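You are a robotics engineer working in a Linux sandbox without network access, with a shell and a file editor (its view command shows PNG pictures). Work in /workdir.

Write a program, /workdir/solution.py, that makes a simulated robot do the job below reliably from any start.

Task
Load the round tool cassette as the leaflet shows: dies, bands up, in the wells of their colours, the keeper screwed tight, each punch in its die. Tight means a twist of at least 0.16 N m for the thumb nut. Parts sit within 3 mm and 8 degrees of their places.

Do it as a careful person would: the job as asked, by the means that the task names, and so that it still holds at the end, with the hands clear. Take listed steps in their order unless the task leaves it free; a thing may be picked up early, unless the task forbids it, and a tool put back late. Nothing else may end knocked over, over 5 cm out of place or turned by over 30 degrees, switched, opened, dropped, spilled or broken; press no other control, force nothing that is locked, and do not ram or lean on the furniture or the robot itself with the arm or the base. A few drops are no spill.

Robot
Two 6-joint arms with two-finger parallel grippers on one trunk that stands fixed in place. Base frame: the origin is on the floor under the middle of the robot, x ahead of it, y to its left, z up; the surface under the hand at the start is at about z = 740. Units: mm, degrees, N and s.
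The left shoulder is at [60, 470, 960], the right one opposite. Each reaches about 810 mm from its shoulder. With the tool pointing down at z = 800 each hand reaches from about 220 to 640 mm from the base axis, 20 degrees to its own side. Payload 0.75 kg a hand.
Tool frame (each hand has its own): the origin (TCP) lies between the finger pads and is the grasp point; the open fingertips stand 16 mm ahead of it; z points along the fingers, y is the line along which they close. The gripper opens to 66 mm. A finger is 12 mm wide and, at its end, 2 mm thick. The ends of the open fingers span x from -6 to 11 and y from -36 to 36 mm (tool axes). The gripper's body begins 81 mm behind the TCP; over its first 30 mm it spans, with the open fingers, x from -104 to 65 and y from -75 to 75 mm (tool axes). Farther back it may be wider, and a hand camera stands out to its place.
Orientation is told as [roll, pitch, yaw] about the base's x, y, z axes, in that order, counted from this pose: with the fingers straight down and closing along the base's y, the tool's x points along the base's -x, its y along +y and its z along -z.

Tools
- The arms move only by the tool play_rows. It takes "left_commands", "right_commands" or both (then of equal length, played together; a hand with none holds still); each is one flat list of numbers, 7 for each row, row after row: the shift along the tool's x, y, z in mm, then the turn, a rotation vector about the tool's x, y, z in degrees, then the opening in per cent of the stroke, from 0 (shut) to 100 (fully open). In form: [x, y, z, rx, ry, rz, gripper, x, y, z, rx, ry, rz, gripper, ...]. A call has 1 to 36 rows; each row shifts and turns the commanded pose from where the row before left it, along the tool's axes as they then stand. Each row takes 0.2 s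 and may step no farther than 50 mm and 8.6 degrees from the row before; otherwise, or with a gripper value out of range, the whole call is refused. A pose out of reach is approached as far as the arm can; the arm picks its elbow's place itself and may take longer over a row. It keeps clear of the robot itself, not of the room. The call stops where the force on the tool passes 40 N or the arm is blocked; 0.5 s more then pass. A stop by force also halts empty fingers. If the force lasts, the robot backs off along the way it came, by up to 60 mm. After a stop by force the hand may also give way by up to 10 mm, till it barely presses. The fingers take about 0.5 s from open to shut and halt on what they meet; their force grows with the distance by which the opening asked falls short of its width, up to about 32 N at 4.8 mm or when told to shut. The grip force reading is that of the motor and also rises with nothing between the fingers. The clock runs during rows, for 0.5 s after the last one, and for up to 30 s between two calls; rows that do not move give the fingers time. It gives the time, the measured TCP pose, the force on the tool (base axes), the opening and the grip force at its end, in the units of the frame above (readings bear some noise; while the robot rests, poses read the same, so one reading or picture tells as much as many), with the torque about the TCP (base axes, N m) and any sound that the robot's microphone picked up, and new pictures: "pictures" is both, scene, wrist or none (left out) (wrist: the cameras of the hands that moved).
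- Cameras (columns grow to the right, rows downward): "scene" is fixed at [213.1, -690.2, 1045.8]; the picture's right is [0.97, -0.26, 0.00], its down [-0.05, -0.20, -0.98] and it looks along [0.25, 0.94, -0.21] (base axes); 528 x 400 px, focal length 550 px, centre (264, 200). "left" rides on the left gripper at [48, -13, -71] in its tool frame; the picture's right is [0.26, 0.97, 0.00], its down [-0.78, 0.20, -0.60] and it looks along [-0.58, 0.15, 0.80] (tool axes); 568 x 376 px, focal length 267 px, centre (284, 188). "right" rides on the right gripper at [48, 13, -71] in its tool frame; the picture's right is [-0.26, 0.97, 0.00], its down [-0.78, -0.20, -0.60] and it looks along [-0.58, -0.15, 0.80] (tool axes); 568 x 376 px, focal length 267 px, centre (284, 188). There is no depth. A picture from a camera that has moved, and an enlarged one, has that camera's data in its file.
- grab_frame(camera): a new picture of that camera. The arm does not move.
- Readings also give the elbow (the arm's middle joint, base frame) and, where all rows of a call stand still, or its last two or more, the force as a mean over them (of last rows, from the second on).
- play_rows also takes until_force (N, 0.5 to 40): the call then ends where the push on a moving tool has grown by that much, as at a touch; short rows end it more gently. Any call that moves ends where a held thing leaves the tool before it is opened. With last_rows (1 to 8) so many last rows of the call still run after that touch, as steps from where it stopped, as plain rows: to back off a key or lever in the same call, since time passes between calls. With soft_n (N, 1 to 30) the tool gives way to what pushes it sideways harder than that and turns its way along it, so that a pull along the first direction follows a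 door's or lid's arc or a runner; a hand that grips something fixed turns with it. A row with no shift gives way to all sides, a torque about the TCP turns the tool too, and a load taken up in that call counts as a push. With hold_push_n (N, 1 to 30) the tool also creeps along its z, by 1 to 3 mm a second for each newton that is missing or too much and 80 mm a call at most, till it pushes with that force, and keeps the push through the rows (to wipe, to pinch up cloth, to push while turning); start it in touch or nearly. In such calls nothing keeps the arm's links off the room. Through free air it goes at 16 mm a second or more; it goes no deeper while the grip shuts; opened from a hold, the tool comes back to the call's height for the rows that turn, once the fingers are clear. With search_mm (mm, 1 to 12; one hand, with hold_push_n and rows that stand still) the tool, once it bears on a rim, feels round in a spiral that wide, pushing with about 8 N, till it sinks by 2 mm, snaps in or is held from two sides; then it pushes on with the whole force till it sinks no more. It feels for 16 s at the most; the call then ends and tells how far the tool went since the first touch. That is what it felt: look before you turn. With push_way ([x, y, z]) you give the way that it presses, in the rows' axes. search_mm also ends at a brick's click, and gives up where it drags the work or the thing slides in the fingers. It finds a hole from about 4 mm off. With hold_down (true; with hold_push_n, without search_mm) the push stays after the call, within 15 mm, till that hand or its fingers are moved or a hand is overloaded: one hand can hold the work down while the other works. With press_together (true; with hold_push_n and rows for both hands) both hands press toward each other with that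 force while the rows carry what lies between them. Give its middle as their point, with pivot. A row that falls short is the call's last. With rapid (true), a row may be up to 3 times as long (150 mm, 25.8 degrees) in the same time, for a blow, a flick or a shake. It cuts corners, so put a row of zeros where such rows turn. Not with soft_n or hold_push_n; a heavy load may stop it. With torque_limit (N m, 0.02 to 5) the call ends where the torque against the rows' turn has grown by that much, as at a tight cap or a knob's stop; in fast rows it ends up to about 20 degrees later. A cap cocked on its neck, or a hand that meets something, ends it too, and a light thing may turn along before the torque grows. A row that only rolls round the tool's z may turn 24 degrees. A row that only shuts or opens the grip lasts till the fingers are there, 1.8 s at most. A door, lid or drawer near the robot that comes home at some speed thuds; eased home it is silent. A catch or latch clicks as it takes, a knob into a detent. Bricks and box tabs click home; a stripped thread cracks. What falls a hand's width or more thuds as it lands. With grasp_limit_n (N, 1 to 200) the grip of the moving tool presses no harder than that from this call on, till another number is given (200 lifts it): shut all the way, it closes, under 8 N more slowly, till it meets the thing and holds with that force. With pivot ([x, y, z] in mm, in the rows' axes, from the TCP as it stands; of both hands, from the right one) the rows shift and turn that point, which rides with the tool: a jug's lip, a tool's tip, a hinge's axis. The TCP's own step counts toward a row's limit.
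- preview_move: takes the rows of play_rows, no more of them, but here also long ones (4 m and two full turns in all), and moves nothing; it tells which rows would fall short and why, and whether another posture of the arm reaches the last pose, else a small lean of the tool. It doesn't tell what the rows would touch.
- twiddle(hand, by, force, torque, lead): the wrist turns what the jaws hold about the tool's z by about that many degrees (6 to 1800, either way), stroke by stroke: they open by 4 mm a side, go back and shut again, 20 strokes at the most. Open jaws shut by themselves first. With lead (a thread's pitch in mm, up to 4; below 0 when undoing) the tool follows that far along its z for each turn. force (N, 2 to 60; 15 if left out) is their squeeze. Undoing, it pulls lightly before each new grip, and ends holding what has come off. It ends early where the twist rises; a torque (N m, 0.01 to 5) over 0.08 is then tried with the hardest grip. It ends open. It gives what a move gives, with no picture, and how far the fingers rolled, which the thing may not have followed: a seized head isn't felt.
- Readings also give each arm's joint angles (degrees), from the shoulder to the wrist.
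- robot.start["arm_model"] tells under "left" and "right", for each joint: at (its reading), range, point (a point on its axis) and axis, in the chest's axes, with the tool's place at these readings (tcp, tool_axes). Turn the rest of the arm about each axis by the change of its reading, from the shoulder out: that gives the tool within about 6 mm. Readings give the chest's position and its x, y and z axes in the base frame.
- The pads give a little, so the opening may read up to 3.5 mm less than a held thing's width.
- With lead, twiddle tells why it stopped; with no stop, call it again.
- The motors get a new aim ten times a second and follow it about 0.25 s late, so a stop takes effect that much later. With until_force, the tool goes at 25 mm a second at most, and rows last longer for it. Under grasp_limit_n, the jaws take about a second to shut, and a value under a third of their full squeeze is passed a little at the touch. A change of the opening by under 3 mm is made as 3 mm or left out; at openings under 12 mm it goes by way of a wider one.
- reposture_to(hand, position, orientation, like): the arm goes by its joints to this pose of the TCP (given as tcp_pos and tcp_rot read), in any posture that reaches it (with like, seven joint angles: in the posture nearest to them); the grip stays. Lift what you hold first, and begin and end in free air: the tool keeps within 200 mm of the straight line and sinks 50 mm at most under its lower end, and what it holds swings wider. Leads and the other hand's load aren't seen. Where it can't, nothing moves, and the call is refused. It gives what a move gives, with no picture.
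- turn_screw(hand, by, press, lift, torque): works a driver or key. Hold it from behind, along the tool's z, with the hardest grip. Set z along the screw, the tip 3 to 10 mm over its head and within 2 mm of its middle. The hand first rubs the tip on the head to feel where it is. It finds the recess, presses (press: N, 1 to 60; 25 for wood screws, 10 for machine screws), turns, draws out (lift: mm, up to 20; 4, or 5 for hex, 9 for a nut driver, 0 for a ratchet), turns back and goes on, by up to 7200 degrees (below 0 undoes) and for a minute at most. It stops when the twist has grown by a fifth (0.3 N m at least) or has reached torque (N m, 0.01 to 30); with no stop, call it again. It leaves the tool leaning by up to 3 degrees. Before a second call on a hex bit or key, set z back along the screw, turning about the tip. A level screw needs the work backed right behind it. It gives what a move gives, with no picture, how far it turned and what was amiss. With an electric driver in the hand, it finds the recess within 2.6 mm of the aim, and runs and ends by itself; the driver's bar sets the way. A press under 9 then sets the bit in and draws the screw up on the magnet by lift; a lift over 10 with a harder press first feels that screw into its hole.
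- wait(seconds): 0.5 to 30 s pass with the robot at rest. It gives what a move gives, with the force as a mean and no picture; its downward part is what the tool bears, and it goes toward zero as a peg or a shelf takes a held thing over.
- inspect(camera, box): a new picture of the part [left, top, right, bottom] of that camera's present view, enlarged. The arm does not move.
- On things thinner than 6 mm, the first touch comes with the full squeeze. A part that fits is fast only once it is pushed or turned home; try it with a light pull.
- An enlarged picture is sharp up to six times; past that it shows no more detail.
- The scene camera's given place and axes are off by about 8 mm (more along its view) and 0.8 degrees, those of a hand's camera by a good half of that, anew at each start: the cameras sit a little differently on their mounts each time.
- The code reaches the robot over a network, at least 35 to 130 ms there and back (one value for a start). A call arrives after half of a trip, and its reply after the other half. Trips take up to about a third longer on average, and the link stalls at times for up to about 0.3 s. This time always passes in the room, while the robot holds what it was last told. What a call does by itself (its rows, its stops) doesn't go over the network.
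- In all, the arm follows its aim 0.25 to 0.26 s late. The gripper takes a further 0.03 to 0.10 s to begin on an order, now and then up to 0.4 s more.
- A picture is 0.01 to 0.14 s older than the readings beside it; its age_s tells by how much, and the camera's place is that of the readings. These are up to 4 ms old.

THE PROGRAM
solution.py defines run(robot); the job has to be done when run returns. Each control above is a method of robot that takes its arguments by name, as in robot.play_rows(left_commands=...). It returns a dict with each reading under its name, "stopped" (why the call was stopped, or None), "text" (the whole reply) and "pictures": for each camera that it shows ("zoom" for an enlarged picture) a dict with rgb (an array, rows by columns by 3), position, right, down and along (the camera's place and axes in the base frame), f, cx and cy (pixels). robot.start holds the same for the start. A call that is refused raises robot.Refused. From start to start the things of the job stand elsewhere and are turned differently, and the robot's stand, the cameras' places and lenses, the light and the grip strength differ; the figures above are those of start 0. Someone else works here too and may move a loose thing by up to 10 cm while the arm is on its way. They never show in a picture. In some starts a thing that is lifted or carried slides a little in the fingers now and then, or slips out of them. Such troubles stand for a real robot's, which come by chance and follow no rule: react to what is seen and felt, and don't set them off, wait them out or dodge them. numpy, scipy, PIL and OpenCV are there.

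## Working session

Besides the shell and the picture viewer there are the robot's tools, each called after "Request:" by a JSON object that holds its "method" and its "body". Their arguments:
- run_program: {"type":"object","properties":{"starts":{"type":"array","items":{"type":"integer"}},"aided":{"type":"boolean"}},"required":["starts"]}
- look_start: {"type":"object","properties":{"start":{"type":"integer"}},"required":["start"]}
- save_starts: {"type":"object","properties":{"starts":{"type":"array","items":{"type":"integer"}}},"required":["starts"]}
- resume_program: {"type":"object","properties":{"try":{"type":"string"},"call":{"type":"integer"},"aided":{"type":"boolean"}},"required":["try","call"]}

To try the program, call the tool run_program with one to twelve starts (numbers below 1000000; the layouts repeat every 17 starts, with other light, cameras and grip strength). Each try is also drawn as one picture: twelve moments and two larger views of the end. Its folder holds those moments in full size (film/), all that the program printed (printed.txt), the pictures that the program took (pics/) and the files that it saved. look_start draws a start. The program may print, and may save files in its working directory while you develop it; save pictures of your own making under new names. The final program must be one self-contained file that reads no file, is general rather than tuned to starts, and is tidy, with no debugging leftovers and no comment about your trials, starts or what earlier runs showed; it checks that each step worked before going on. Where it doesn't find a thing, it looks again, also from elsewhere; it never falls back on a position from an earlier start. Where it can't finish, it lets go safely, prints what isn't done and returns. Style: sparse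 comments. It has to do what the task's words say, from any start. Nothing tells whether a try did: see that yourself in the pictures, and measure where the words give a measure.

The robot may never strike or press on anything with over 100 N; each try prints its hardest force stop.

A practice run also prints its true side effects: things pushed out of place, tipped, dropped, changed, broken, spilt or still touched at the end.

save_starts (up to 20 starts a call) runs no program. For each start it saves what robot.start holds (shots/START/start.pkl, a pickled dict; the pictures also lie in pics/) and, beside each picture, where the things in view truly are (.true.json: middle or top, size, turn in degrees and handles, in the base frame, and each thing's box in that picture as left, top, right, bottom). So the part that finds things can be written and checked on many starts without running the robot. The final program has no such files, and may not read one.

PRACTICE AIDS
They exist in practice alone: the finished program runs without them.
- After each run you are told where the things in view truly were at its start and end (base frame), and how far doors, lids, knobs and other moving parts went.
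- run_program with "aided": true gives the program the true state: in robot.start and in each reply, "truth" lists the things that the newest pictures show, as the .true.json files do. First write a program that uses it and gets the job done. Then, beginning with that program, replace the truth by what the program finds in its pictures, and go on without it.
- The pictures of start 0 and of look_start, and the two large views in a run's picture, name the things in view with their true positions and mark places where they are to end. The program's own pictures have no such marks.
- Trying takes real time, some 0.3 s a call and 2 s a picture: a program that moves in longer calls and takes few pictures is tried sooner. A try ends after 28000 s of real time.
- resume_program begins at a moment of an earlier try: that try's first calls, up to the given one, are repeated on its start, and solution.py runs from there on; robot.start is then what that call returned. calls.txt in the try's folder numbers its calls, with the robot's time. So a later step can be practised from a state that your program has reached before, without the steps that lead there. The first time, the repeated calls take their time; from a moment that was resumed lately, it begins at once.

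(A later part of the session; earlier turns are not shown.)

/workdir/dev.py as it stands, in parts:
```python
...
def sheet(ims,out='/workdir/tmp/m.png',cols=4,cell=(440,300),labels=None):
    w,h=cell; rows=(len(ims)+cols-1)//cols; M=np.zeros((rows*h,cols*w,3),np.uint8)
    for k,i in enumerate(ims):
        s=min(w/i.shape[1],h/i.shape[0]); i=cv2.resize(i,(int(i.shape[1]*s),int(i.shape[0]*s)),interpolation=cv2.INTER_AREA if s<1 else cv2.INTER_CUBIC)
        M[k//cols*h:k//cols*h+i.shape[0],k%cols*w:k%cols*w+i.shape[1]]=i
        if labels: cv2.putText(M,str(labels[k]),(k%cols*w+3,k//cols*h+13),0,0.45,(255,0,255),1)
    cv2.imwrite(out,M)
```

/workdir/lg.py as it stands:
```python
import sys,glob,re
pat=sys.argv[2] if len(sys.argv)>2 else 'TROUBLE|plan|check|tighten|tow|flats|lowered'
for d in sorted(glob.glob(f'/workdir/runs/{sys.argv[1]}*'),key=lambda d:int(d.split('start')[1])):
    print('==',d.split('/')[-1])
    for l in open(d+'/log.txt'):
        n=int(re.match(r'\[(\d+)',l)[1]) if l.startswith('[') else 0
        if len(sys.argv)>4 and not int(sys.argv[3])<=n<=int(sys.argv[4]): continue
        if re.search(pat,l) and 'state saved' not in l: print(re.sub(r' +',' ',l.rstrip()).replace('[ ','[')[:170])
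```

Request:
{"method": "run_program", "body": {"starts": [1,13], "aided": true}}

```text
start 1: the program ran to its end; ended at 520 s after 367 calls; force stops 0; side effects: none; picture: runs/014_start1/film.png
truly, at the start (base frame, mm): cassette base middle [362.0, 151.0, 769.0], turned -62.0 degrees; red upsetting die middle [466.0, 304.0, 753.0], turned -140.0 degrees; red upsetting punch middle [452.0, -100.0, 771.0], turned 144.0 degrees; yellow hexagon die middle [441.0, -35.0, 753.0], turned 95.0 degrees; yellow hexagon punch middle [535.0, 178.0, 771.0], turned -87.0 degrees; blue piercing die middle [370.0, 398.0, 753.0], turned 166.0 degrees; blue piercing punch middle [529.0, 111.0, 771.0], turned 139.0 degrees; keeper disc middle [318.0, -23.0, 748.0], turned -80.0 degrees; thumb nut middle [302.0, -129.0, 748.0], turned -54.0 degrees; punch stand middle [510.0, -35.0, 752.0], turned -90.0 degrees; carbide segment middle [345.0, -287.0, 754.0], turned 110.0 degrees; carbide segment middle [410.0, -287.0, 754.0], turned -110.0 degrees; leaflet middle [695.0, 188.0, 873.0], turned -92.0 degrees; carbide segment middle [475.0, -287.0, 754.0], turned 40.0 degrees; carbide segment middle [345.0, -345.0, 754.0], turned -10.0 degrees; carbide segment middle [410.0, -345.0, 754.0], turned 10.0 degrees
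truly, at the end (base frame, mm): cassette base middle [357.0, 147.0, 769.0], turned -64.0 degrees; red upsetting die middle [387.0, 161.0, 759.0], turned -122.0 degrees; red upsetting punch middle [452.0, -100.0, 771.0], turned 144.0 degrees; yellow hexagon die middle [329.0, 165.0, 759.0], turned 86.0 degrees; yellow hexagon punch middle [535.0, 178.0, 771.0], turned -87.0 degrees; blue piercing die middle [354.0, 114.0, 759.0], turned 114.0 degrees; blue piercing punch middle [529.0, 111.0, 771.0], turned 139.0 degrees; keeper disc middle [357.0, 147.0, 780.0], turned -64.0 degrees; thumb nut middle [357.0, 147.0, 797.0], turned -26.0 degrees; carbide segment middle [345.0, -345.0, 754.0], turned -10.0 degrees; flanged casing middle [415.0, -470.0, 757.0], turned -90.0 degrees; carbide segment middle [345.0, -287.0, 754.0], turned 110.0 degrees; carbide segment middle [410.0, -345.0, 754.0], turned 10.0 degrees; carbide segment middle [410.0, -287.0, 754.0], turned -110.0 degrees; clamp ring middle [415.0, -595.0, 748.0], turned -70.0 degrees; carbide segment middle [475.0, -345.0, 754.0], turned 175.0 degrees
the left hand was stopped: stopped in row 2 (left hand): the held thing left the tool; the commanded pose is now the measured one
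the base has moved
the fingers did not close on the nut
the fingers did not close on the nut
the fingers did not close on the nut
the base is not where it was
the fingers did not close on the nut
the fingers did not close on the nut
the fingers did not close on the nut

start 13: the program ran to its end; ended at 1068 s after 748 calls; force stops 0; side effects: none; picture: runs/014_start13/film.png
truly, at the start (base frame, mm): cassette base middle [555.0, 68.0, 769.0], turned 110.0 degrees; red upsetting die middle [406.0, 63.0, 753.0], turned -155.0 degrees; red upsetting punch middle [565.0, -253.0, 771.0], turned -66.0 degrees; yellow hexagon die middle [290.0, 74.0, 753.0], turned 132.0 degrees; yellow hexagon punch middle [367.0, -102.0, 771.0], turned -19.0 degrees; blue piercing die middle [350.0, 300.0, 753.0], turned -161.0 degrees; blue piercing punch middle [498.0, -173.0, 771.0], turned -111.0 degrees; keeper disc middle [366.0, -192.0, 748.0], turned -173.0 degrees; thumb nut middle [372.0, 202.0, 748.0], turned 122.0 degrees; punch stand middle [560.0, -135.0, 752.0], turned -90.0 degrees; carbide segment middle [395.0, -387.0, 754.0], turned 110.0 degrees; carbide segment middle [460.0, -387.0, 754.0], turned -110.0 degrees; carbide segment middle [395.0, -445.0, 754.0], turned -10.0 degrees; carbide segment middle [525.0, -387.0, 754.0], turned 40.0 degrees
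truly, at the end (base frame, mm): cassette base middle [555.0, 68.0, 769.0], turned 110.0 degrees; red upsetting die middle [524.0, 57.0, 759.0], turned -124.0 degrees; red upsetting punch middle [565.0, -253.0, 771.0], turned -66.0 degrees; yellow hexagon die middle [558.0, 68.0, 797.0], turned 109.0 degrees; yellow hexagon punch middle [367.0, -102.0, 771.0], turned -19.0 degrees; blue piercing die middle [350.0, 300.0, 753.0], turned -161.0 degrees; blue piercing punch middle [498.0, -173.0, 771.0], turned -111.0 degrees; keeper disc middle [366.0, -192.0, 748.0], turned -173.0 degrees; thumb nut middle [372.0, 202.0, 748.0], turned 122.0 degrees; carbide segment middle [395.0, -445.0, 754.0], turned -10.0 degrees; carbide segment middle [395.0, -387.0, 754.0], turned 110.0 degrees; carbide segment middle [460.0, -445.0, 754.0], turned 10.0 degrees; carbide segment middle [460.0, -387.0, 754.0], turned -110.0 degrees; flanged casing middle [465.0, -570.0, 757.0], turned -90.0 degrees; carbide segment middle [525.0, -445.0, 754.0], turned 175.0 degrees; carbide segment middle [525.0, -387.0, 754.0], turned 40.0 degrees
the left hand was stopped: stopped in row 3 (left hand): the held thing left the tool; the commanded pose is now the measured one
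the yellow die can't be found
the yellow die can't be found
the yellow die can't be found
the yellow die can't be found
the yellow die can't be found
the yellow die can't be found
the yellow die can't be found
the yellow die can't be found
the yellow die can't be found
the yellow die can't be found
the yellow die can't be found
the yellow die can't be found
```

```bash
cd /workdir; python3 lg.py 014
```

```text
== 014_start1
[74 86s] plan red die left cost 0.2 lean 0 yaw -20 open 56.0 rest None
[92 113s] lowered 4.0 [-0.08 -0.25 5.31] [1.7, -1.2, 3.7]
[93 114s] lowered -5 [0.26 -0.78 -0.18] [2.7, -3.1, 12.7]
[97 118s] check red die 0.64 [0.07 -0.29 -0.07 -0.11 0.77 0.04]
[97 118s] plan yellow die left cost 2.6 lean 15 yaw -60 open 56.0 rest None
[119 146s] lowered 4.0 [0.15 -1.08 4. ] [3.3, -2.5, 3.3]
[120 148s] lowered -5 [0.22 -1.17 0.12] [-2.2, 1.6, 13.2]
[124 152s] check yellow die 0.72 [0.34 -0.4 -0.72 0.32 -0.03 -0.28]
[124 152s] plan blue die left cost 0.0 lean 0 yaw -10 open 56.0 rest None
[143 177s] lowered 4.0 [0.31 -0.12 5.11] [0.7, -0.3, 2.0]
[144 178s] lowered -5 [1.51 -0.03 0.11] [-10.6, 12.2, 10.9]
[148 182s] check blue die 0.66 [0.32 0.16 0.78 -0.32 -0.01 -0.01]
[148 182s] plan keeper left cost 0.1 lean 5 yaw -70 open 48.0 rest None
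[164 205s] lowered 6.0 [-0.38 -0.06 6.51] [0.7, -0.7, 3.1]
[165 207s] lowered -5 [-0.01 -0.57 -0.06] [0.0, -2.4, 13.2]
[169 211s] check keeper 0.76 [0.21 -0.11 -0.57 -0.37 -0.05 0.05]
[200 253s] plan nut right cost 2.5 lean 0 yaw 50 open 52.0 rest [300. 0. 740.]
[216 276s] plan nut left cost 0.0 lean 0 yaw -60 open 52.0 rest None
[219 286s] plan nut left cost 0.0 lean 0 yaw -60 open 52.0 rest None
[236 306s] lowered 2.0 [-0.25 -0.24 10.29] [-3.5, 2.3, 20.3]
[246 321s] check nut 0.74 [0.53 -2.01 13.74 1.78 0.44 1.3 ]
[288 406s] tighten -0.02 lag 0.7218148664959756 95.57448196433867
[289 407s] tighten -0.08 lag 0.5068056314881062 98.28949119934654
[290 408s] TROUBLE the left hand was stopped: stopped in row 2 (left hand): the held thing left the tool; the commanded pose is now the measured one
[297 418s] TROUBLE the base has moved
[305 429s] TROUBLE the fingers did not close on the nut
[314 442s] TROUBLE the fingers did not close on the nut
[323 454s] TROUBLE the fingers did not close on the nut
[330 462s] TROUBLE the base is not where it was
[343 485s] TROUBLE the fingers did not close on the nut
[352 498s] TROUBLE the fingers did not close on the nut
[364 512s] TROUBLE the fingers did not close on the nut
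== 014_start13
[39 36s] plan red die left cost 1.0 lean 15 yaw -50 open 56.0 rest None
[63 67s] lowered 4.0 [-0.2 0.14 4.83] [4.3, -2.7, 2.7]
[64 68s] lowered -5 [0.06 -0.03 -0.07] [-11.6, 11.8, 6.9]
[68 72s] check red die 0.58 [-0.3 0.12 -0.09 -0.01 0.51 -0.12]
[68 72s] plan yellow die left cost 4.0 lean 25 yaw 10 open 56.0 rest None
[82 90s] TROUBLE the left hand was stopped: stopped in row 3 (left hand): the held thing left the tool; the commanded pose is now the measured one
[133 172s] TROUBLE the yellow die can't be found
[188 253s] TROUBLE the yellow die can't be found
[244 334s] TROUBLE the yellow die can't be found
[300 416s] TROUBLE the yellow die can't be found
[356 497s] TROUBLE the yellow die can't be found
[411 577s] TROUBLE the yellow die can't be found
[466 658s] TROUBLE the yellow die can't be found
[522 738s] TROUBLE the yellow die can't be found
[578 819s] TROUBLE the yellow die can't be found
[634 900s] TROUBLE the yellow die can't be found
[690 981s] TROUBLE the yellow die can't be found
[746 1062s] TROUBLE the yellow die can't be found
```

```bash
cd /workdir && python3 lg.py 014_start13 . 68 86; python3 lg.py 014_start1 . 169 300 | sed '/014_start13/,$d' | grep -v confirm
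```

```text
== 014_start13
[68 72s] fit base 0 0.73 miss [0.17 -0.22 -0.72 0.12 -0.15 0.07] surprise 1.3
[68 72s] check red die 0.58 [-0.3 0.12 -0.09 -0.01 0.51 -0.12]
[68 72s] TRUTH red die [524.0, 57.0, 759.0] -124.0 0 | believed seated 0 [515.27 59.89 758.91] 31
[68 72s] TRUTH base [555.0, 68.0, 769.0] 110.0 0 | believed loose 0 [546.16 71.48 768.91] 111
[68 72s] plan yellow die left cost 4.0 lean 25 yaw 10 open 56.0 rest None
[68 72s] travel left [238.62 68.9 856.93] level 89 room 6.5 rows 9
[70 76s] fit yellow die 0 0.61 miss [-0. -0.5 0.66 -0.24 0.13 -0.34] surprise 1.2
[72 78s] fit yellow die 0 0.62 miss [-0.24 -0.25 0.11 -0.06 0.19 -0.54] surprise 1.2
[73 80s] at grip [0.35 -2.29 1.87]
[78 85s] held yellow die 0.7 [0.44 0.37 0.31 0.27 -0.28 -0.37] gap 33.6
[78 85s] travel left [542.07 75.85 853.58] level 130 room 3.0 rows 11
[80 88s] fit base 0 0.71 miss [-0.05 -0.77 -0.12 -0.01 -0.26 0.12] surprise 1.6
[81 88s] held yellow die 0.74 [1.62 0.85 -7.08 1.65 -3.37 2.4 ] gap 33.6
[82 90s] TROUBLE the left hand was stopped: stopped in row 3 (left hand): the held thing left the tool; the commanded pose is now the measured one
[84 94s] travel left [270. 440. 1090.] level 89 room 76.6 rows 16
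[85 98s] travel right [500. -8.01 950. ] level 89 room 149.2 rows 17
== 014_start1
[169 211s] fit base 0 0.74 miss [-0.66 -0.22 -0.1 0.13 0.55 -0.54] surprise 3.2
[169 211s] check keeper 0.76 [0.21 -0.11 -0.57 -0.37 -0.05 0.05]
[169 211s] TRUTH keeper [362.0, 151.0, 780.0] -62.0 0 | believed seated 0 [364.43 150.26 780.89] 58
[169 211s] TRUTH base [362.0, 151.0, 769.0] -62.0 0 | believed loose 0 [364.43 150.26 769.39] -62
[169 211s] travel left [250. 220. 950.] level 88 room 75.0 rows 9
[171 214s] travel left [380. 220. 950.] level 88 room 172.1 rows 6
[173 217s] travel left [470. 220. 950.] level 89 room 130.1 rows 5
[176 219s] travel left [270. 440. 1090.] level 89 room 125.8 rows 11
[177 223s] travel right [470. -130. 950.] level 89 room 130.1 rows 13
[179 227s] travel right [380. -130. 950.] level 90 room 130.2 rows 4
[181 229s] travel right [250. -130. 950.] level 88 room 172.8 rows 6
[184 231s] travel right [270. -440. 1090.] level 88 room 175.4 rows 11
[185 235s] travel left [286.67 330. 950. ] level 88 room 172.8 rows 7
[187 238s] travel left [343.33 330. 950. ] level 0 room 169.1 rows 4
[189 240s] travel left [470. 330. 950.] level 89 room 140.7 rows 6
[192 242s] travel left [270. 440. 1090.] level 90 room 138.4 rows 9
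[193 246s] travel right [470. -240. 950.] level 89 room 140.7 rows 11
[195 249s] travel right [343.33 -240. 950. ] level 90 room 138.4 rows 5
[197 251s] travel right [286.67 -240. 950. ] level 0 room 172.8 rows 4
[200 253s] fit nut 0 0.62 miss [2.79 5.29 -14. -0.76 0.68 4.99] surprise 2.7
[200 253s] plan nut right cost 2.5 lean 0 yaw 50 open 52.0 rest [300. 0. 740.]
[200 253s] travel right [301.01 -133.62 846.4 ] level 87 room 69.2 rows 9
[202 258s] fit nut 0 0.76 miss [-0.26 0.07 -6.48 -0.25 0.7 2.29] surprise 3.8
[204 260s] fit nut 0 0.78 miss [-0.07 0.56 1.71 0.07 0.44 2.24] surprise 2.8
[205 262s] at grip [0.47 0.67 0.29]
[208 265s] held nut 0.76 [-0.33 0.39 -1.92 -0.21 -0.73 0.04] gap 29.0
[208 265s] travel right [300.79 -0.14 807.42] level 94 room 21.1 rows 7
[210 267s] held nut 0.74 [0.03 0.03 -0.11 0.09 0.01 -0.06] gap 29.0
[212 272s] down [2. 1.37 -1.96 -0.1 -0.1 0.41]
[216 276s] fit nut 0 0.76 miss [0.04 -0.4 -0.94 -0.2 0.48 -0.01] surprise 1.3
[216 276s] plan nut left cost 0.0 lean 0 yaw -60 open 52.0 rest None
[216 276s] travel right [270. -440. 1090.] level 87 room 38.1 rows 17
[217 282s] travel left [301.35 1.02 846.22] level 88 room 69.0 rows 17
[219 286s] fit nut 0 0.79 miss [-1.77 -6.1 -9.06 1.04 0.46 0.69] surprise 7.4
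[219 286s] plan nut left cost 0.0 lean 0 yaw -60 open 52.0 rest None
[219 286s] travel left [300.38 8.84 847.8 ] level 0 room 53.4 rows 3
[221 290s] fit nut 0 0.78 miss [-0.2 -1.13 -3.97 0.6 0.38 -0.25] surprise 4.5
[223 292s] fit nut 0 0.8 miss [0.21 -0.39 1.49 0.4 0.1 -0.67] surprise 3.5
[224 294s] at grip [1.18 -1.44 2.6 ]
[229 298s] held nut 0.75 [-0.32 -1. -1.18 -0.48 -0.9 -0.05] gap 29.0
[229 298s] travel left [364.56 150.67 842.62] level 120 room 3.0 rows 8
[231 301s] fit base 0 0.76 miss [3.45 1.56 4.24 0.35 -0.36 -0.45] surprise 5.6
[232 301s] held nut 0.76 [0.02 0.03 -0.03 0.1 -0.05 -0.04] gap 29.0
[234 303s] fit base 0 0.7 miss [0.21 -0.21 2.75 0.7 -0.7 -0.3 ] surprise 4.6
[235 305s] hover [0.31 -0.01 -0.17] [-0.07 -0.02 -0.14]
[236 306s] lowered 2.0 [-0.25 -0.24 10.29] [-3.5, 2.3, 20.3]
[237 309s] stroke 0 163 True [0.22, 0.4, 0.12] [2.68 -1.73 -1.45] 29.0
[241 315s] recentre [-3.59 2.22 0.29] [-2.79 0.71 -3.53]
[246 321s] fit base 0 0.66 miss [0.4 0.06 2.1 0.63 -0.82 0.51] surprise 4.3
[246 321s] check nut 0.74 [0.53 -2.01 13.74 1.78 0.44 1.3 ]
[246 321s] travel left [366.33 148.18 907.98] level 0 room 103.7 rows 23
[248 327s] fit base 0 0.52 miss [-0.05 -0.51 1.34 -0.15 -0.45 -0.16] surprise 2.5
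[250 329s] fit base 0 0.48 miss [-0.21 -0.03 0.81 0.05 -0.07 -0.08] surprise 1.1
[251 331s] at grip [0.52 -0.62 1.71]
[253 335s] stroke 0 156 True [0.34, 0.35, 0.12] [-2.83 2.07 -1.02] 29.0
[257 342s] recentre [2.51 -1.78 0.16] [-0.21 -1.18 -0.94]
[259 347s] stroke 1 475 True [0.23, -0.02, 0.11] [0.37 1.05 -0.65] 29.0
[264 358s] stroke 2 794 True [0.48, 0.05, 0.05] [-0.03 1.15 -0.45] 29.0
[268 364s] recentre [0.63 -0.84 -2.81] [-0.59 0.14 -1.42]
[270 369s] stroke 3 1113 True [0.22, 0.09, 0.12] [2.68 -0.44 -2.87] 29.0
[274 376s] recentre [-2.69 1.15 -1.6 ] [-0.18 -0.06 -0.41]
[276 381s] stroke 4 1433 True [0.26, 0.15, 0.12] [-0.42 0.27 -3.54] 29.0
[280 388s] recentre [0.74 0.25 -2.72] [0.23 0.13 -0.62]
[282 393s] stroke 5 1752 True [0.31, 0.21, 0.16] [0.06 0.16 -5.87] 29.0
[287 405s] stroke 6 2005 False [-0.37, -0.27, -0.1] [4.57 4.87 -5.8 ] 26.7
[288 406s] tighten -0.02 lag 0.7218148664959756 95.57448196433867
[289 407s] tighten -0.08 lag 0.5068056314881062 98.28949119934654
[290 408s] TROUBLE the left hand was stopped: stopped in row 2 (left hand): the held thing left the tool; the commanded pose is now the measured one
[294 414s] travel left [364.82 149.13 907.92] level 0 room 105.3 rows 15
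[296 418s] fit base 0 0.65 miss [-2.43 5.99 2.26 -1.2 3.24 1.39] surprise 16.8
[297 418s] fit base 0 0.59 miss [-1.45 6.43 0.93 -0.55 1.76 1.32] surprise 5.1
[297 418s] TROUBLE the base has moved
[298 421s] travel left [354.62 150.58 907.9 ] level 0 room 130.7 rows 3
[300 422s] fit base 0 0.54 miss [-0.6 -0.11 2.16 -0.57 0.97 -0.04] surprise 4.0
```

View /workdir/runs/014_start13/film.png

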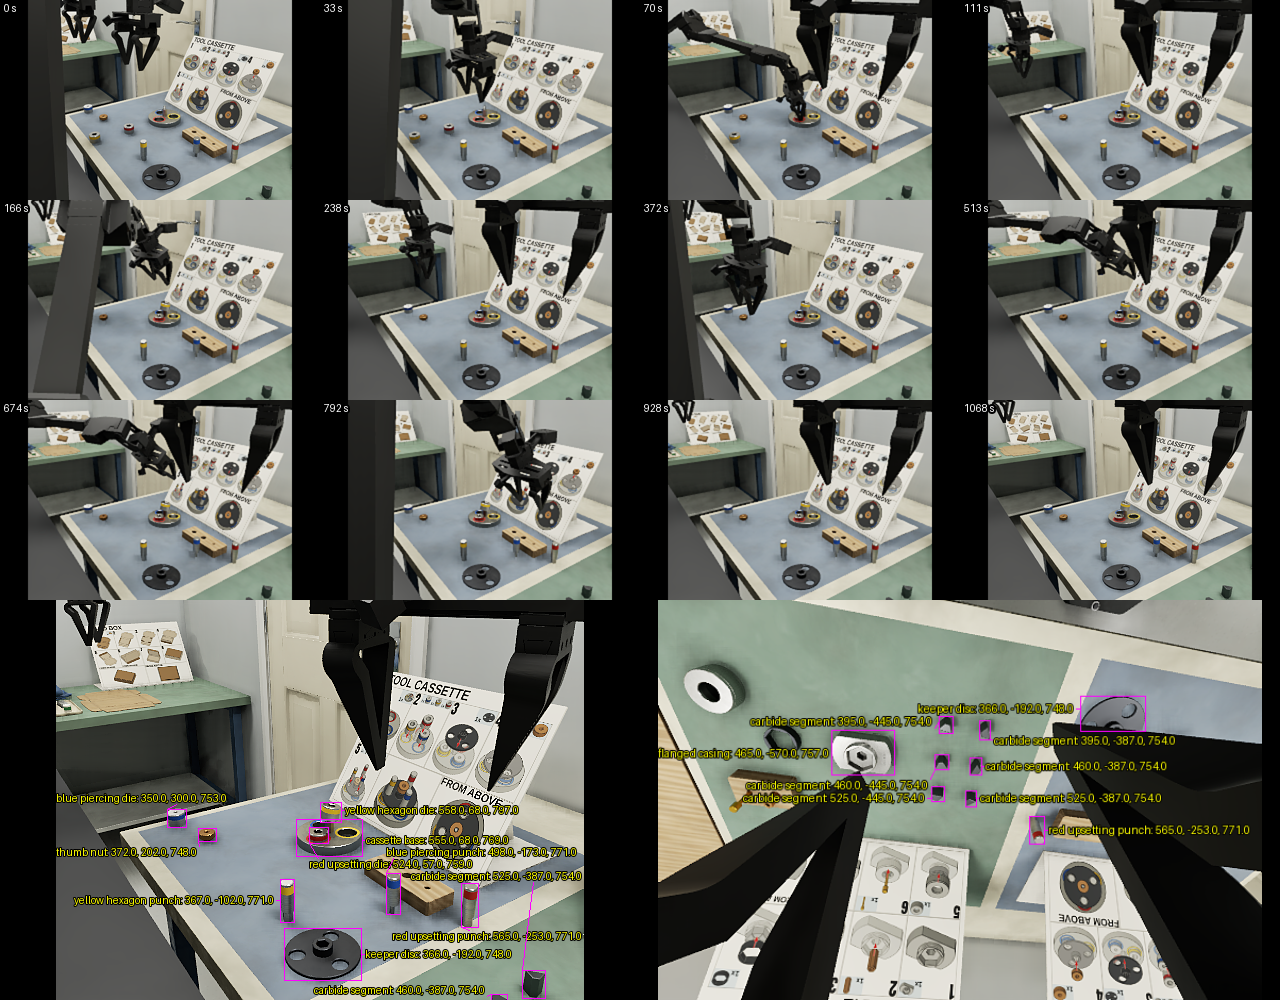

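```bash
cd /workdir && python3 - <<'E'
from dev import *
fs=[sorted(glob.glob(f'runs/014_start1/fit_{n}_*'))[-1] for n in (200,202,204,208,219,223,229,246)]
sheet([cv2.imread(f) for f in fs],cols=4,cell=(480,400),labels=[f[-11:-4] for f in fs])
E
grep -n "confirm nut" runs/014_start1/log.txt | cut -c1-120 | head -20; git diff 2>/dev/null | head -1; diff <(sed -n '/^def nut_shape/,/^def stand/p' runs/009_start0/solution.py) <(sed -n '/^def nut_shape/,/^def stand/p' src/d_parts.py)
```

```text
18:[16 14s] confirm nut [(0.11, 0), (0.14, 90), (0.18, 90)] [494.12  27.03 740.     0.  ]
21:[20 18s] confirm nut [(0.37, 90), (0.25, 90)] [681.32 269.07 740.   108.  ]
22:[21 18s] confirm nut [(0.17, 90), (0.27, 90)] [529.08  27.57 740.    48.  ]
34:[33 32s] confirm nut [(0.14, 0), (0.26, 90), (0.27, 90), (0.17, 180)] [ 470.62 -103.89  740.    108.  ]
38:[37 36s] confirm nut [(0.42, 0), (0.23, 90), (0.17, 90)] [ 303.92 -129.56  740.      0.  ]
43:[45 47s] confirm nut [(0.42, 90), (0.36, 90)] [670.98 250.96 740.    84.  ]
48:[53 59s] confirm nut [(0.43, 0), (0.22, 90), (0.21, 90)] [ 303.3  -128.38  740.      0.  ]
51:[57 66s] confirm nut [(0.19, 0), (0.44, 90), (0.31, 90)] [ 304.92 -126.09  740.     24.  ]
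54:[62 71s] confirm nut [(0.29, 0), (0.31, 90), (0.31, 90)] [685.4   59.26 740.     0.  ]
55:[64 71s] confirm nut [(0.33, 90), (0.31, 90)] [674.04 105.62 740.    96.  ]
58:[68 81s] confirm nut [(0.56, 90), (0.37, 90)] [655.68 115.73 740.   120.  ]
60:[71 84s] confirm nut [(0.33, 0), (0.19, 90), (0.18, 90)] [ 305.08 -130.29  740.      0.  ]
62:[74 86s] confirm nut [(0.49, 0), (0.19, 90), (0.19, 90)] [ 304.98 -129.78  740.      0.  ]
160:[176 219s] confirm nut [(0.37, 90), (0.33, 90)] [680.05 267.34 740.   108.  ]
165:[184 231s] confirm nut [(0.41, 0), (0.18, 90), (0.22, 90)] [ 305.51 -130.32  740.      0.  ]
170:[192 242s] confirm nut [(0.21, 0), (0.46, 90), (0.36, 90)] [669.92 249.98 740.    84.  ]
175:[200 253s] confirm nut [(0.62, 0), (0.22, 90), (0.19, 90)] [ 305.   -129.76  740.      0.  ]
3,10c3,11
<     s.solid(14.8, 6.2, 15.0)
<     s.solid(8.0, 0.0, 6.2)
<     s.circle(14.8, 15.0)
<     s.circle(14.8, 6.2, 'brass')
<     s.circle(13.8, 16.0, weight=0.5)
<     s.circle(5.1, 16.0)
<     s.circle(4.1, 15.0)
<     s.flank(14.9, 6.2, 15.0, 'brass')
---
>     s.solid(14.4, 6.5, 15.0)
>     s.solid(8.0, 0.3, 6.5)
>     s.circle(14.45, 15.0, weight=0.5)
>     s.circle(14.45, 6.5, 'brass')
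>     s.circle(13.42, 16.0)
>     s.circle(5.0, 16.0)
>     s.circle(4.0, 15.0)
>     s.circle(8.0, 0.3)
>     s.flank(14.5, 6.5, 15.0, 'brass')
```

View /workdir/tmp/m.png

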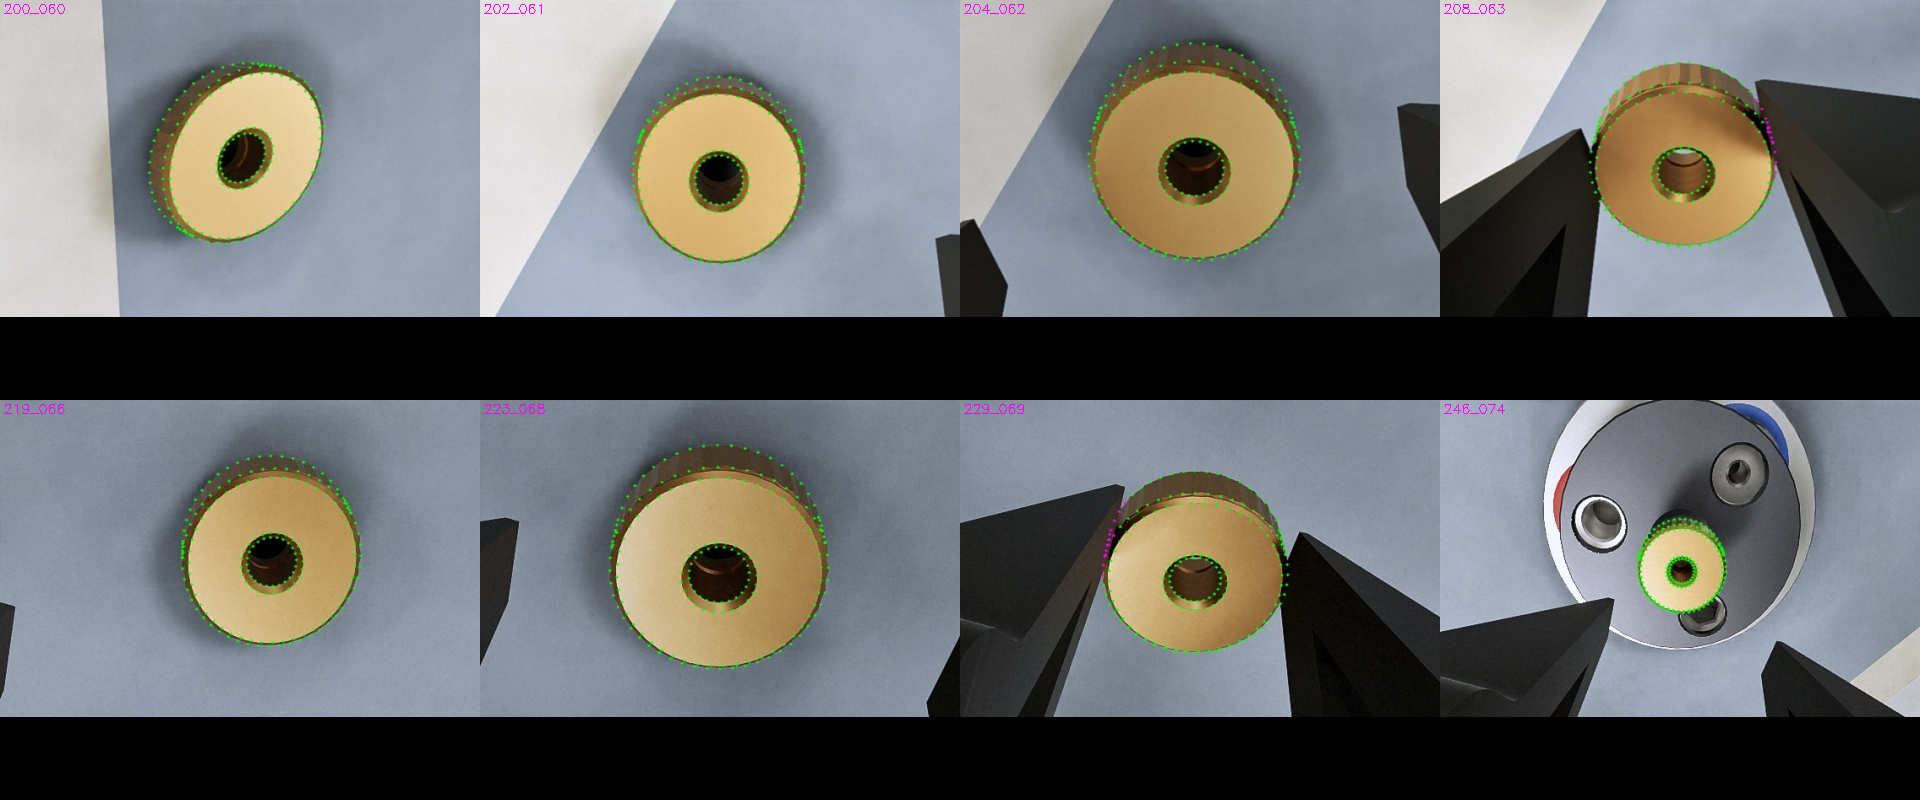

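```bash
cd /workdir && ls && wc -l src/*.py && cat build.sh && cat exp.py && cat src/a_geom.py src/b_arm.py
```

```text
build.sh
dev.py
ed.py
exp.py
exp1.py
fits.py
lg.py
mont.py
pics
plot.py
replay.py
runs
shots
solution.py
src
start0
sv.py
t1.py
t10.py
t11.py
t12.py
t13.py
t14.py
t15.py
t16.py
t17.py
t18.py
t2.py
t3.py
t4.py
t5.py
t6.py
t7.py
t8.py
t9.py
tmp
   89 src/a_geom.py
  281 src/b_arm.py
  299 src/c_vision.py
  134 src/d_parts.py
  111 src/e_world.py
  174 src/f_bench.py
  122 src/g_find.py
  169 src/g_plan.py
  350 src/h_job.py
   54 src/rec.py
 1783 total
#!/bin/sh
cd /workdir; cat src/a_geom.py src/b_arm.py src/c_vision.py src/d_parts.py src/e_world.py src/f_bench.py $(ls src/[g-q]_*.py 2>/dev/null) src/rec.py ${1:-exp.py} > solution.py; python3 -m py_compile solution.py; rm -rf __pycache__


def run(robot):
    robot = Recorder(robot)
    b = Job(robot)
    try:
        b.work()
    finally:
        tell(b, *b.parts)
    for arm in b.arms:
        b.park(arm)
"""Loads the round tool cassette: dies, keeper, thumb nut, punches."""
import math

import cv2
import numpy as np
from scipy.spatial import ConvexHull
from scipy.spatial.transform import Rotation

EX, EY, EZ = np.eye(3)
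DOWN = np.diag([-1.0, 1.0, -1.0])


# ---------------------------------------------------------------- geometry

def unit(v):
    v = np.asarray(v, float)
    return v / np.maximum(np.linalg.norm(v, axis=-1, keepdims=True), 1e-12)


def norm(v):
    return float(np.linalg.norm(v))


def rot(v):
    return cv2.Rodrigues(np.radians(np.asarray(v, float)))[0]


def rotvec(R):
    return Rotation.from_matrix(R).as_rotvec(degrees=True)


def heading(deg):
    return np.array([math.cos(math.radians(deg)), math.sin(math.radians(deg)), 0.0])


def bearing(v):
    return math.degrees(math.atan2(v[1], v[0]))


def wrap(deg, period=360.0):
    return (deg + period / 2) % period - period / 2


def swing(a, b):
    """The least rotation that turns direction a into b."""
    c = np.cross(a, b)
    return rot(unit(c) * math.degrees(math.atan2(norm(c), np.dot(a, b))))


def pose(R=None, p=(0, 0, 0)):
    T = np.eye(4)
    if R is not None:
        T[:3, :3] = R
    T[:3, 3] = p
    return T


def inv(T):
    return pose(T[:3, :3].T, -T[:3, :3].T @ T[:3, 3])


def apply(T, X):
    return np.asarray(X, float) @ T[:3, :3].T + T[:3, 3]


def twist(v):
    return pose(rot(v[3:]), v[:3])


def untwist(T):
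    return np.r_[T[:3, 3], rotvec(T[:3, :3])]


def shifted(T, d):
    T = np.array(T)
    T[..., :3, 3] += d
    return T


def blend(A, B, s):
    turn = rot(s * rotvec(B[:3, :3] @ A[:3, :3].T))
    return pose(turn @ A[:3, :3], A[:3, 3] + s * (B[:3, 3] - A[:3, 3]))


def hand_axes(yaw, lean):
    """Fingers down, leaning by `lean` so that they point along `yaw`."""
    return rot(EZ * yaw) @ rot(-EY * lean) @ DOWN


# ---------------------------------------------------------------- the arms

def turns(axis, deg):
    """Rotations about the y (1) or z (2) axis, for an array of angles."""
    a = np.radians(deg)
    R = np.zeros(np.shape(a) + (3, 3))
    i, j = (axis + 1) % 3, (axis + 2) % 3
    R[..., axis, axis] = 1
    R[..., i, i] = R[..., j, j] = np.cos(a)
    R[..., j, i], R[..., i, j] = np.sin(a), -np.sin(a)
    return R


class Chain:
    """Waist, shoulder, elbow, forearm roll, wrist pitch and wrist roll of one arm."""

    def __init__(self, model, chest):
        point, tcp = apply(chest, model['point']), apply(chest, model['tcp'])
        self.shoulder, upper = point[1], point[3] - point[1]
        self.upper, self.fore, self.hand = norm(upper), norm(point[5] - point[3]), norm(tcp - point[5])
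        bend = math.degrees(math.acos(upper[2] / self.upper)) - model['at'][1]
        limits = np.delete(model['range'], 2, axis=0) + np.array([0, bend, -bend, 0, 0, 0])[:, None]
        self.low = np.maximum(limits[:, 0] + 6, [-110, -60, 20, -100, 15, -180])
        self.high = np.minimum(limits[:, 1] - [6, 2, 6, 6, 6, 6], [110, 90, 140, 100, 120, 180])

    def forward(self, q):
        q = np.moveaxis(np.asarray(q, float), -1, 0)
        waist = turns(2, q[0])
        fore = waist @ turns(1, q[1] + q[2])
        T = np.zeros(q.shape[1:] + (4, 4))
        T[..., :3, :3] = fore @ turns(2, q[3]) @ turns(1, q[4]) @ turns(2, q[5])
        T[..., :3, 3] = (self.shoulder + self.upper * (waist @ turns(1, q[1]))[..., 2]
                         + self.fore * fore[..., 2] + self.hand * T[..., :3, 2])
        T[..., 3, 3] = 1
        return T

    def inverse(self, T):
        """Joint angles; a pose out of reach gives a straight elbow."""
        w = np.moveaxis(T[..., :3, 3] - self.hand * T[..., :3, 2] - self.shoulder, -1, 0)
        cos = ((w ** 2).sum(0) - self.upper ** 2 - self.fore ** 2) / (2 * self.upper * self.fore)
        elbow = np.arccos(np.clip(cos, -1, 1))
        shoulder = np.arctan2(np.hypot(w[0], w[1]), w[2]) - np.arctan2(
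            self.fore * np.sin(elbow), self.upper + self.fore * np.cos(elbow))
        waist = np.arctan2(w[1], w[0])
        fore = turns(2, np.degrees(waist)) @ turns(1, np.degrees(shoulder + elbow))
        M = np.swapaxes(fore, -1, -2) @ T[..., :3, :3]
        return np.degrees(np.stack([waist, shoulder, elbow, np.arctan2(M[..., 1, 2], M[..., 0, 2]),
                                    np.arccos(np.clip(M[..., 2, 2], -1, 1)),
                                    np.arctan2(M[..., 2, 1], -M[..., 2, 0])], -1))

    def room(self, q):
        """Degrees left to the nearest joint limit."""
        return np.minimum(q - self.low, self.high - q).min(-1)

    def jacobian(self, q, point=(0, 0, 0)):
        T = self.forward(q + np.vstack([np.zeros(6), 0.01 * np.eye(6)]))
        p = T[:, :3, :3] @ np.asarray(point, float) + T[:, :3, 3]
        return np.c_[p[1:] - p[0], rotvec(T[1:, :3, :3] @ T[0, :3, :3].T)].T / 0.01


class Belief:
    """One Kalman filter for the errors of both arms and the places of the parts."""

    def __init__(self):
        self.x, self.P, self.slots = np.zeros(0), np.zeros((0, 0)), {}

    def reset(self, name, value, sigma):
        if name not in self.slots:
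            self.slots[name] = np.arange(len(value)) + len(self.x)
            self.x, self.P = np.pad(self.x, (0, len(value))), np.pad(self.P, (0, len(value)))
        i = self.slots[name]
        self.x[i], self.P[i], self.P[:, i] = value, 0, 0
        self.loosen(name, sigma)

    def loosen(self, name, sigma):
        i = self.slots[name]
        self.P[i, i] += np.square(sigma)

    def __getitem__(self, name):
        return self.x[self.slots[name]]

    def linearise(self, names, model, x):
        """The pose that `model` predicts from the state x, and its slopes as twists."""
        split = lambda y: [y[self.slots[name]] for name in names]
        T, J = model(*split(x)), np.zeros((6, len(x)))
        for i in np.concatenate([self.slots[name] for name in names]):
            y = x.copy()
            y[i] += 0.01
            J[:, i] = untwist(inv(T) @ model(*split(y))) / 0.01
        return T, J

    def predict(self, names, model):
        T, J = self.linearise(names, model, self.x)
        return T, J @ self.P @ J.T

    def update(self, names, model, seen, noise):
        x = self.x
        for _ in range(3):
            T, J = self.linearise(names, model, x)
            gain = self.P @ J.T @ np.linalg.inv(J @ self.P @ J.T + noise)
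            x = self.x + gain @ (J @ (x - self.x) - untwist(inv(seen) @ T))
        self.x, self.P = x, self.P - gain @ J @ self.P
        self.P = (self.P + self.P.T) / 2


def between(A, B):
    """Poses from A (left out) to B, no farther apart than a row may step."""
    step = untwist(inv(A) @ B)
    n = math.ceil(max(norm(step[:3]) / 49.5, norm(step[3:]) / 8.5, 1e-6))
    return [blend(A, B, (i + 1) / n) for i in range(n)]


class Blocked(Exception):
    """A step could not be done as planned."""


class Arm:
    """Moves one hand to true poses, making up for the joints' offsets, friction and sag."""

    STROKE = 66.0
    FRICTION = np.array([0.14, 1.1, 0.38, 0.15, 0.2, 0.12])
    # joint offsets, camera mount, shift of the whole arm, bending of the joints under their load
    ERRORS = np.r_[[2, 1.5, 1.5, 3, 3, 3], [4, 4, 5, 0.4, 0.4, 0.5], [2, 2, 4], [0, 0.04, 0.06, 0.1, 0.1, 0]]

    def __init__(self, robot, side, belief):
        self.robot, self.side, self.belief = robot, side, belief
        self.sign = 1 if side == 'left' else -1
        start = robot.start
        self.chain = Chain(start['arm_model'][side], pose(np.array(start['chest axes']).T, start['chest position']))
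        belief.reset(side, 0 * self.ERRORS, self.ERRORS)
        self.note(start)
        camera = View(start['pictures'][side]).T
        self.mount = pose(self.read[:3, :3].T @ camera[:3, :3], (48.0, -12.6 * self.sign, -71.1))
        self.camera_shift = (self.read @ self.mount - camera)[:3, 3]
        self.gains = white_balance(View(start['pictures'][side]))
        self.opening, self.load, self.grasp = self.STROKE, None, None
        self.play = np.c_[np.zeros(6), self.FRICTION]
        self.play_cov = np.array([np.diag([0.0, (0.03 + 0.12 * f) ** 2]) for f in self.FRICTION])
        self.lose_aim()

    def note(self, reply):
        get = lambda name: reply[self.side + '_' + name]
        self.read = pose(Rotation.from_euler('xyz', get('tcp_rot'), degrees=True).as_matrix() @ DOWN, get('tcp_pos'))
        self.q, self.gap, self.reply = self.chain.inverse(self.read), get('finger_gap'), reply

    def lose_aim(self):
        """After the robot has steered by itself, the commanded pose is only known roughly."""
        self.aim = self.read.copy()
        self.play[:, 0] = 0
        self.play_cov[:, 0, 0] = 1.0
        self.play_cov[:, 0, 1] = self.play_cov[:, 1, 0] = 0

    def offsets(self, q, errors):
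        lever = (self.chain.forward(q + 0.01 * np.eye(6))[:, 2, 3] - self.chain.forward(q)[2, 3]) / 0.01
        return errors[:6] + errors[15:] * lever

    def tool(self, q=None, errors=None):
        q = self.q if q is None else q
        errors = self.belief[self.side] if errors is None else errors
        return shifted(self.chain.forward(q + self.offsets(q, errors)), errors[12:15])

    def eye(self, errors=None):
        errors = self.belief[self.side] if errors is None else errors
        return self.mount @ twist(errors[6:12])

    def joints(self, T):
        """The readings at which the tool truly stands at T (one pose or many)."""
        errors = self.belief[self.side]
        T = np.array(T)
        T[..., :3, 3] -= errors[12:15]
        q = self.chain.inverse(T)
        return q - (self.offsets(q - errors[:6], errors) if q.ndim == 1 else errors[:6])

    def reaches(self, T):
        q = self.joints(T)
        return (self.chain.room(q) >= 0) & (q[..., 2] + self.belief[self.side][2] > 12)

    def send(self, aims, **options):
        for first in range(0, len(aims), 36):
            rows = []
            for T in aims[first:first + 36]:
                rows += [*untwist(inv(self.aim) @ T), 100 * self.opening / self.STROKE]
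                self.aim = T
            self.note(self.robot.play_rows(**{self.side + '_commands': [float(v) for v in rows]}, **options))
            if self.reply['stopped']:
                self.lose_aim()
                raise Blocked(f"the {self.side} hand was stopped: {self.reply['stopped']}")

    def follow(self, path, rest=1, learn=True, **options):
        """Play a path of joint readings, each joint's command leading it by its friction."""
        start, lead = self.q, self.chain.inverse(self.aim) - self.q
        aims, way, mark = [self.aim], np.zeros(6), start
        for q in path:
            moving = np.abs(q - mark) > 0.04
            way, mark = np.where(moving, np.sign(q - mark), way), np.where(moving, q, mark)
            lead = np.where(way != 0, self.play[:, 0] + way * self.play[:, 1], lead)
            aims += between(aims[-1], self.chain.forward(q + lead))
        self.send(aims[1:] + aims[-1:] * rest, **options)
        travel = np.abs(self.q - start)
        self.belief.loosen(self.side, np.r_[0.004 * np.sqrt(travel + travel[:3].sum()), np.zeros(15)])
        self.play_cov[:, 0, 0] += 0.03 ** 2 + (0.008 * norm(travel[:5]) + 0.002 * travel[5]) ** 2
        for j in np.flatnonzero(way) if learn else ():
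            if travel[j] > 0.08 or way[j] * (path[-1][j] - self.q[j]) > 0.06:
                h, P = np.array([1.0, way[j]]), self.play_cov[j]
                gain = P @ h / (h @ P @ h + 0.08 ** 2)
                self.play[j] += gain * np.clip(path[-1][j] + lead[j] - self.q[j] - h @ self.play[j], -3, 3)
                P -= np.outer(gain, h @ P)
        self.play[:, 1] = np.clip(self.play[:, 1], 0.5 * self.FRICTION, 2 * self.FRICTION)

    def straight(self, start, goal, step=25.0):
        """A path along a straight line that slows down towards its end."""
        d = untwist(inv(start) @ goal)
        n = math.ceil(1.5 * max(norm(d[:3]) / step, norm(d[3:]) / 7, 0.1))
        return [self.joints(blend(start, goal, math.sin(math.pi / 2 * (k + 1) / n))) for k in range(n)]

    def sweep(self, corners):
        """A path through these joint readings that starts and ends gently."""
        fine = np.vstack([np.linspace(a, b, 20, endpoint=False) for a, b in zip(corners, corners[1:])] + [corners[-1]])
        T = self.chain.forward(fine)
        shift = np.linalg.norm(np.diff(T[:, :3, 3], axis=0), axis=1)
        turn = np.linalg.norm(rotvec(T[1:, :3, :3] @ np.swapaxes(T[:-1, :3, :3], 1, 2)), axis=1)
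        rows = np.r_[0, np.cumsum(np.maximum(np.maximum(shift / 40, turn / 7.8), 1e-6))]
        speed = np.r_[0.4, np.ones(max(math.ceil(rows[-1] - 1.2), 0)), 0.6, 0.2]
        at = np.cumsum(speed) / speed.sum() * rows[-1]
        return list(np.array([np.interp(at, rows, joint) for joint in fine.T]).T)

    def line(self, goal, step=25.0, **options):
        self.follow(self.straight(self.tool(), goal, step), **options)

    def settle(self, goal, point, within, tries=5):
        """Nudge the joints till `point` of the tool stands over its place; its height matters little."""
        weight = np.array([3, 3, 0.4, 1.5, 1.5, 1.0])
        for left in range(tries, -1, -1):
            now = self.tool()
            miss = np.r_[apply(goal, point) - apply(now, point), rotvec(goal[:3, :3] @ now[:3, :3].T)]
            if not left or (norm(miss[:2]) < within and abs(miss[2]) < 2.5 and norm(miss[3:]) < 1.2):
                return norm(miss[:2])
            A = np.vstack([weight[:, None] * self.chain.jacobian(self.q, point), np.diag([1, 4, 2, 1, 1, 1])])
            self.follow([self.q + np.linalg.lstsq(A, np.r_[weight * miss, np.zeros(6)], rcond=None)[0]])

    def relax(self):
        """Stop pressing on whatever the hand touches."""
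        self.send(between(self.aim, self.chain.forward(self.q + self.play[:, 0])))

    def roll(self, to, step=23.9, **options):
        """Turn the wrist alone. False if the torque stopped it."""
        by = to - self.chain.inverse(self.aim)[5]
        n = math.ceil(abs(by) / step + 1e-6)
        try:
            self.send([self.aim @ pose(rot(EZ * by * min(k, n) / n)) for k in range(1, n + 2)], **options)
        except Blocked:
            if 'torque' not in self.reply['stopped']:
                raise
        return not self.reply['stopped']

    def fingers(self, opening, **options):
        self.opening = min(opening, self.STROKE)
        self.send([self.aim] * 2, **options)

    def look(self, at=None, radius=0.0):
        """A picture from the hand; with `at`, an enlarged one of that ball."""
        if at is None:
            picture = self.robot.grab_frame(camera=self.side)['pictures'][self.side]
        else:
            wide = View(self.robot.start['pictures'][self.side])
            wide.T = self.tool() @ self.eye()
            ring = at + radius * np.array([wide.T[:3, :2] @ heading(a)[:2] for a in range(0, 360, 45)])
            uv = wide.project(ring)
            low, high = np.clip(uv.min(0), 0, wide.size - 40), np.clip(uv.max(0), 40, wide.size)
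            box = [float(v) for v in (*low, *np.maximum(high, low + 20))]
            picture = self.robot.inspect(camera=self.side, box=box)['pictures']['zoom']
        return self.own(View(picture, self.gains))

    def own(self, view):
        """Give a picture from this hand its true camera pose."""
        if view.arm is None:
            view.arm, self.q = self, self.chain.inverse(shifted(view.T, self.camera_shift) @ inv(self.mount))
        view.T = self.tool() @ self.eye()
        return view
```

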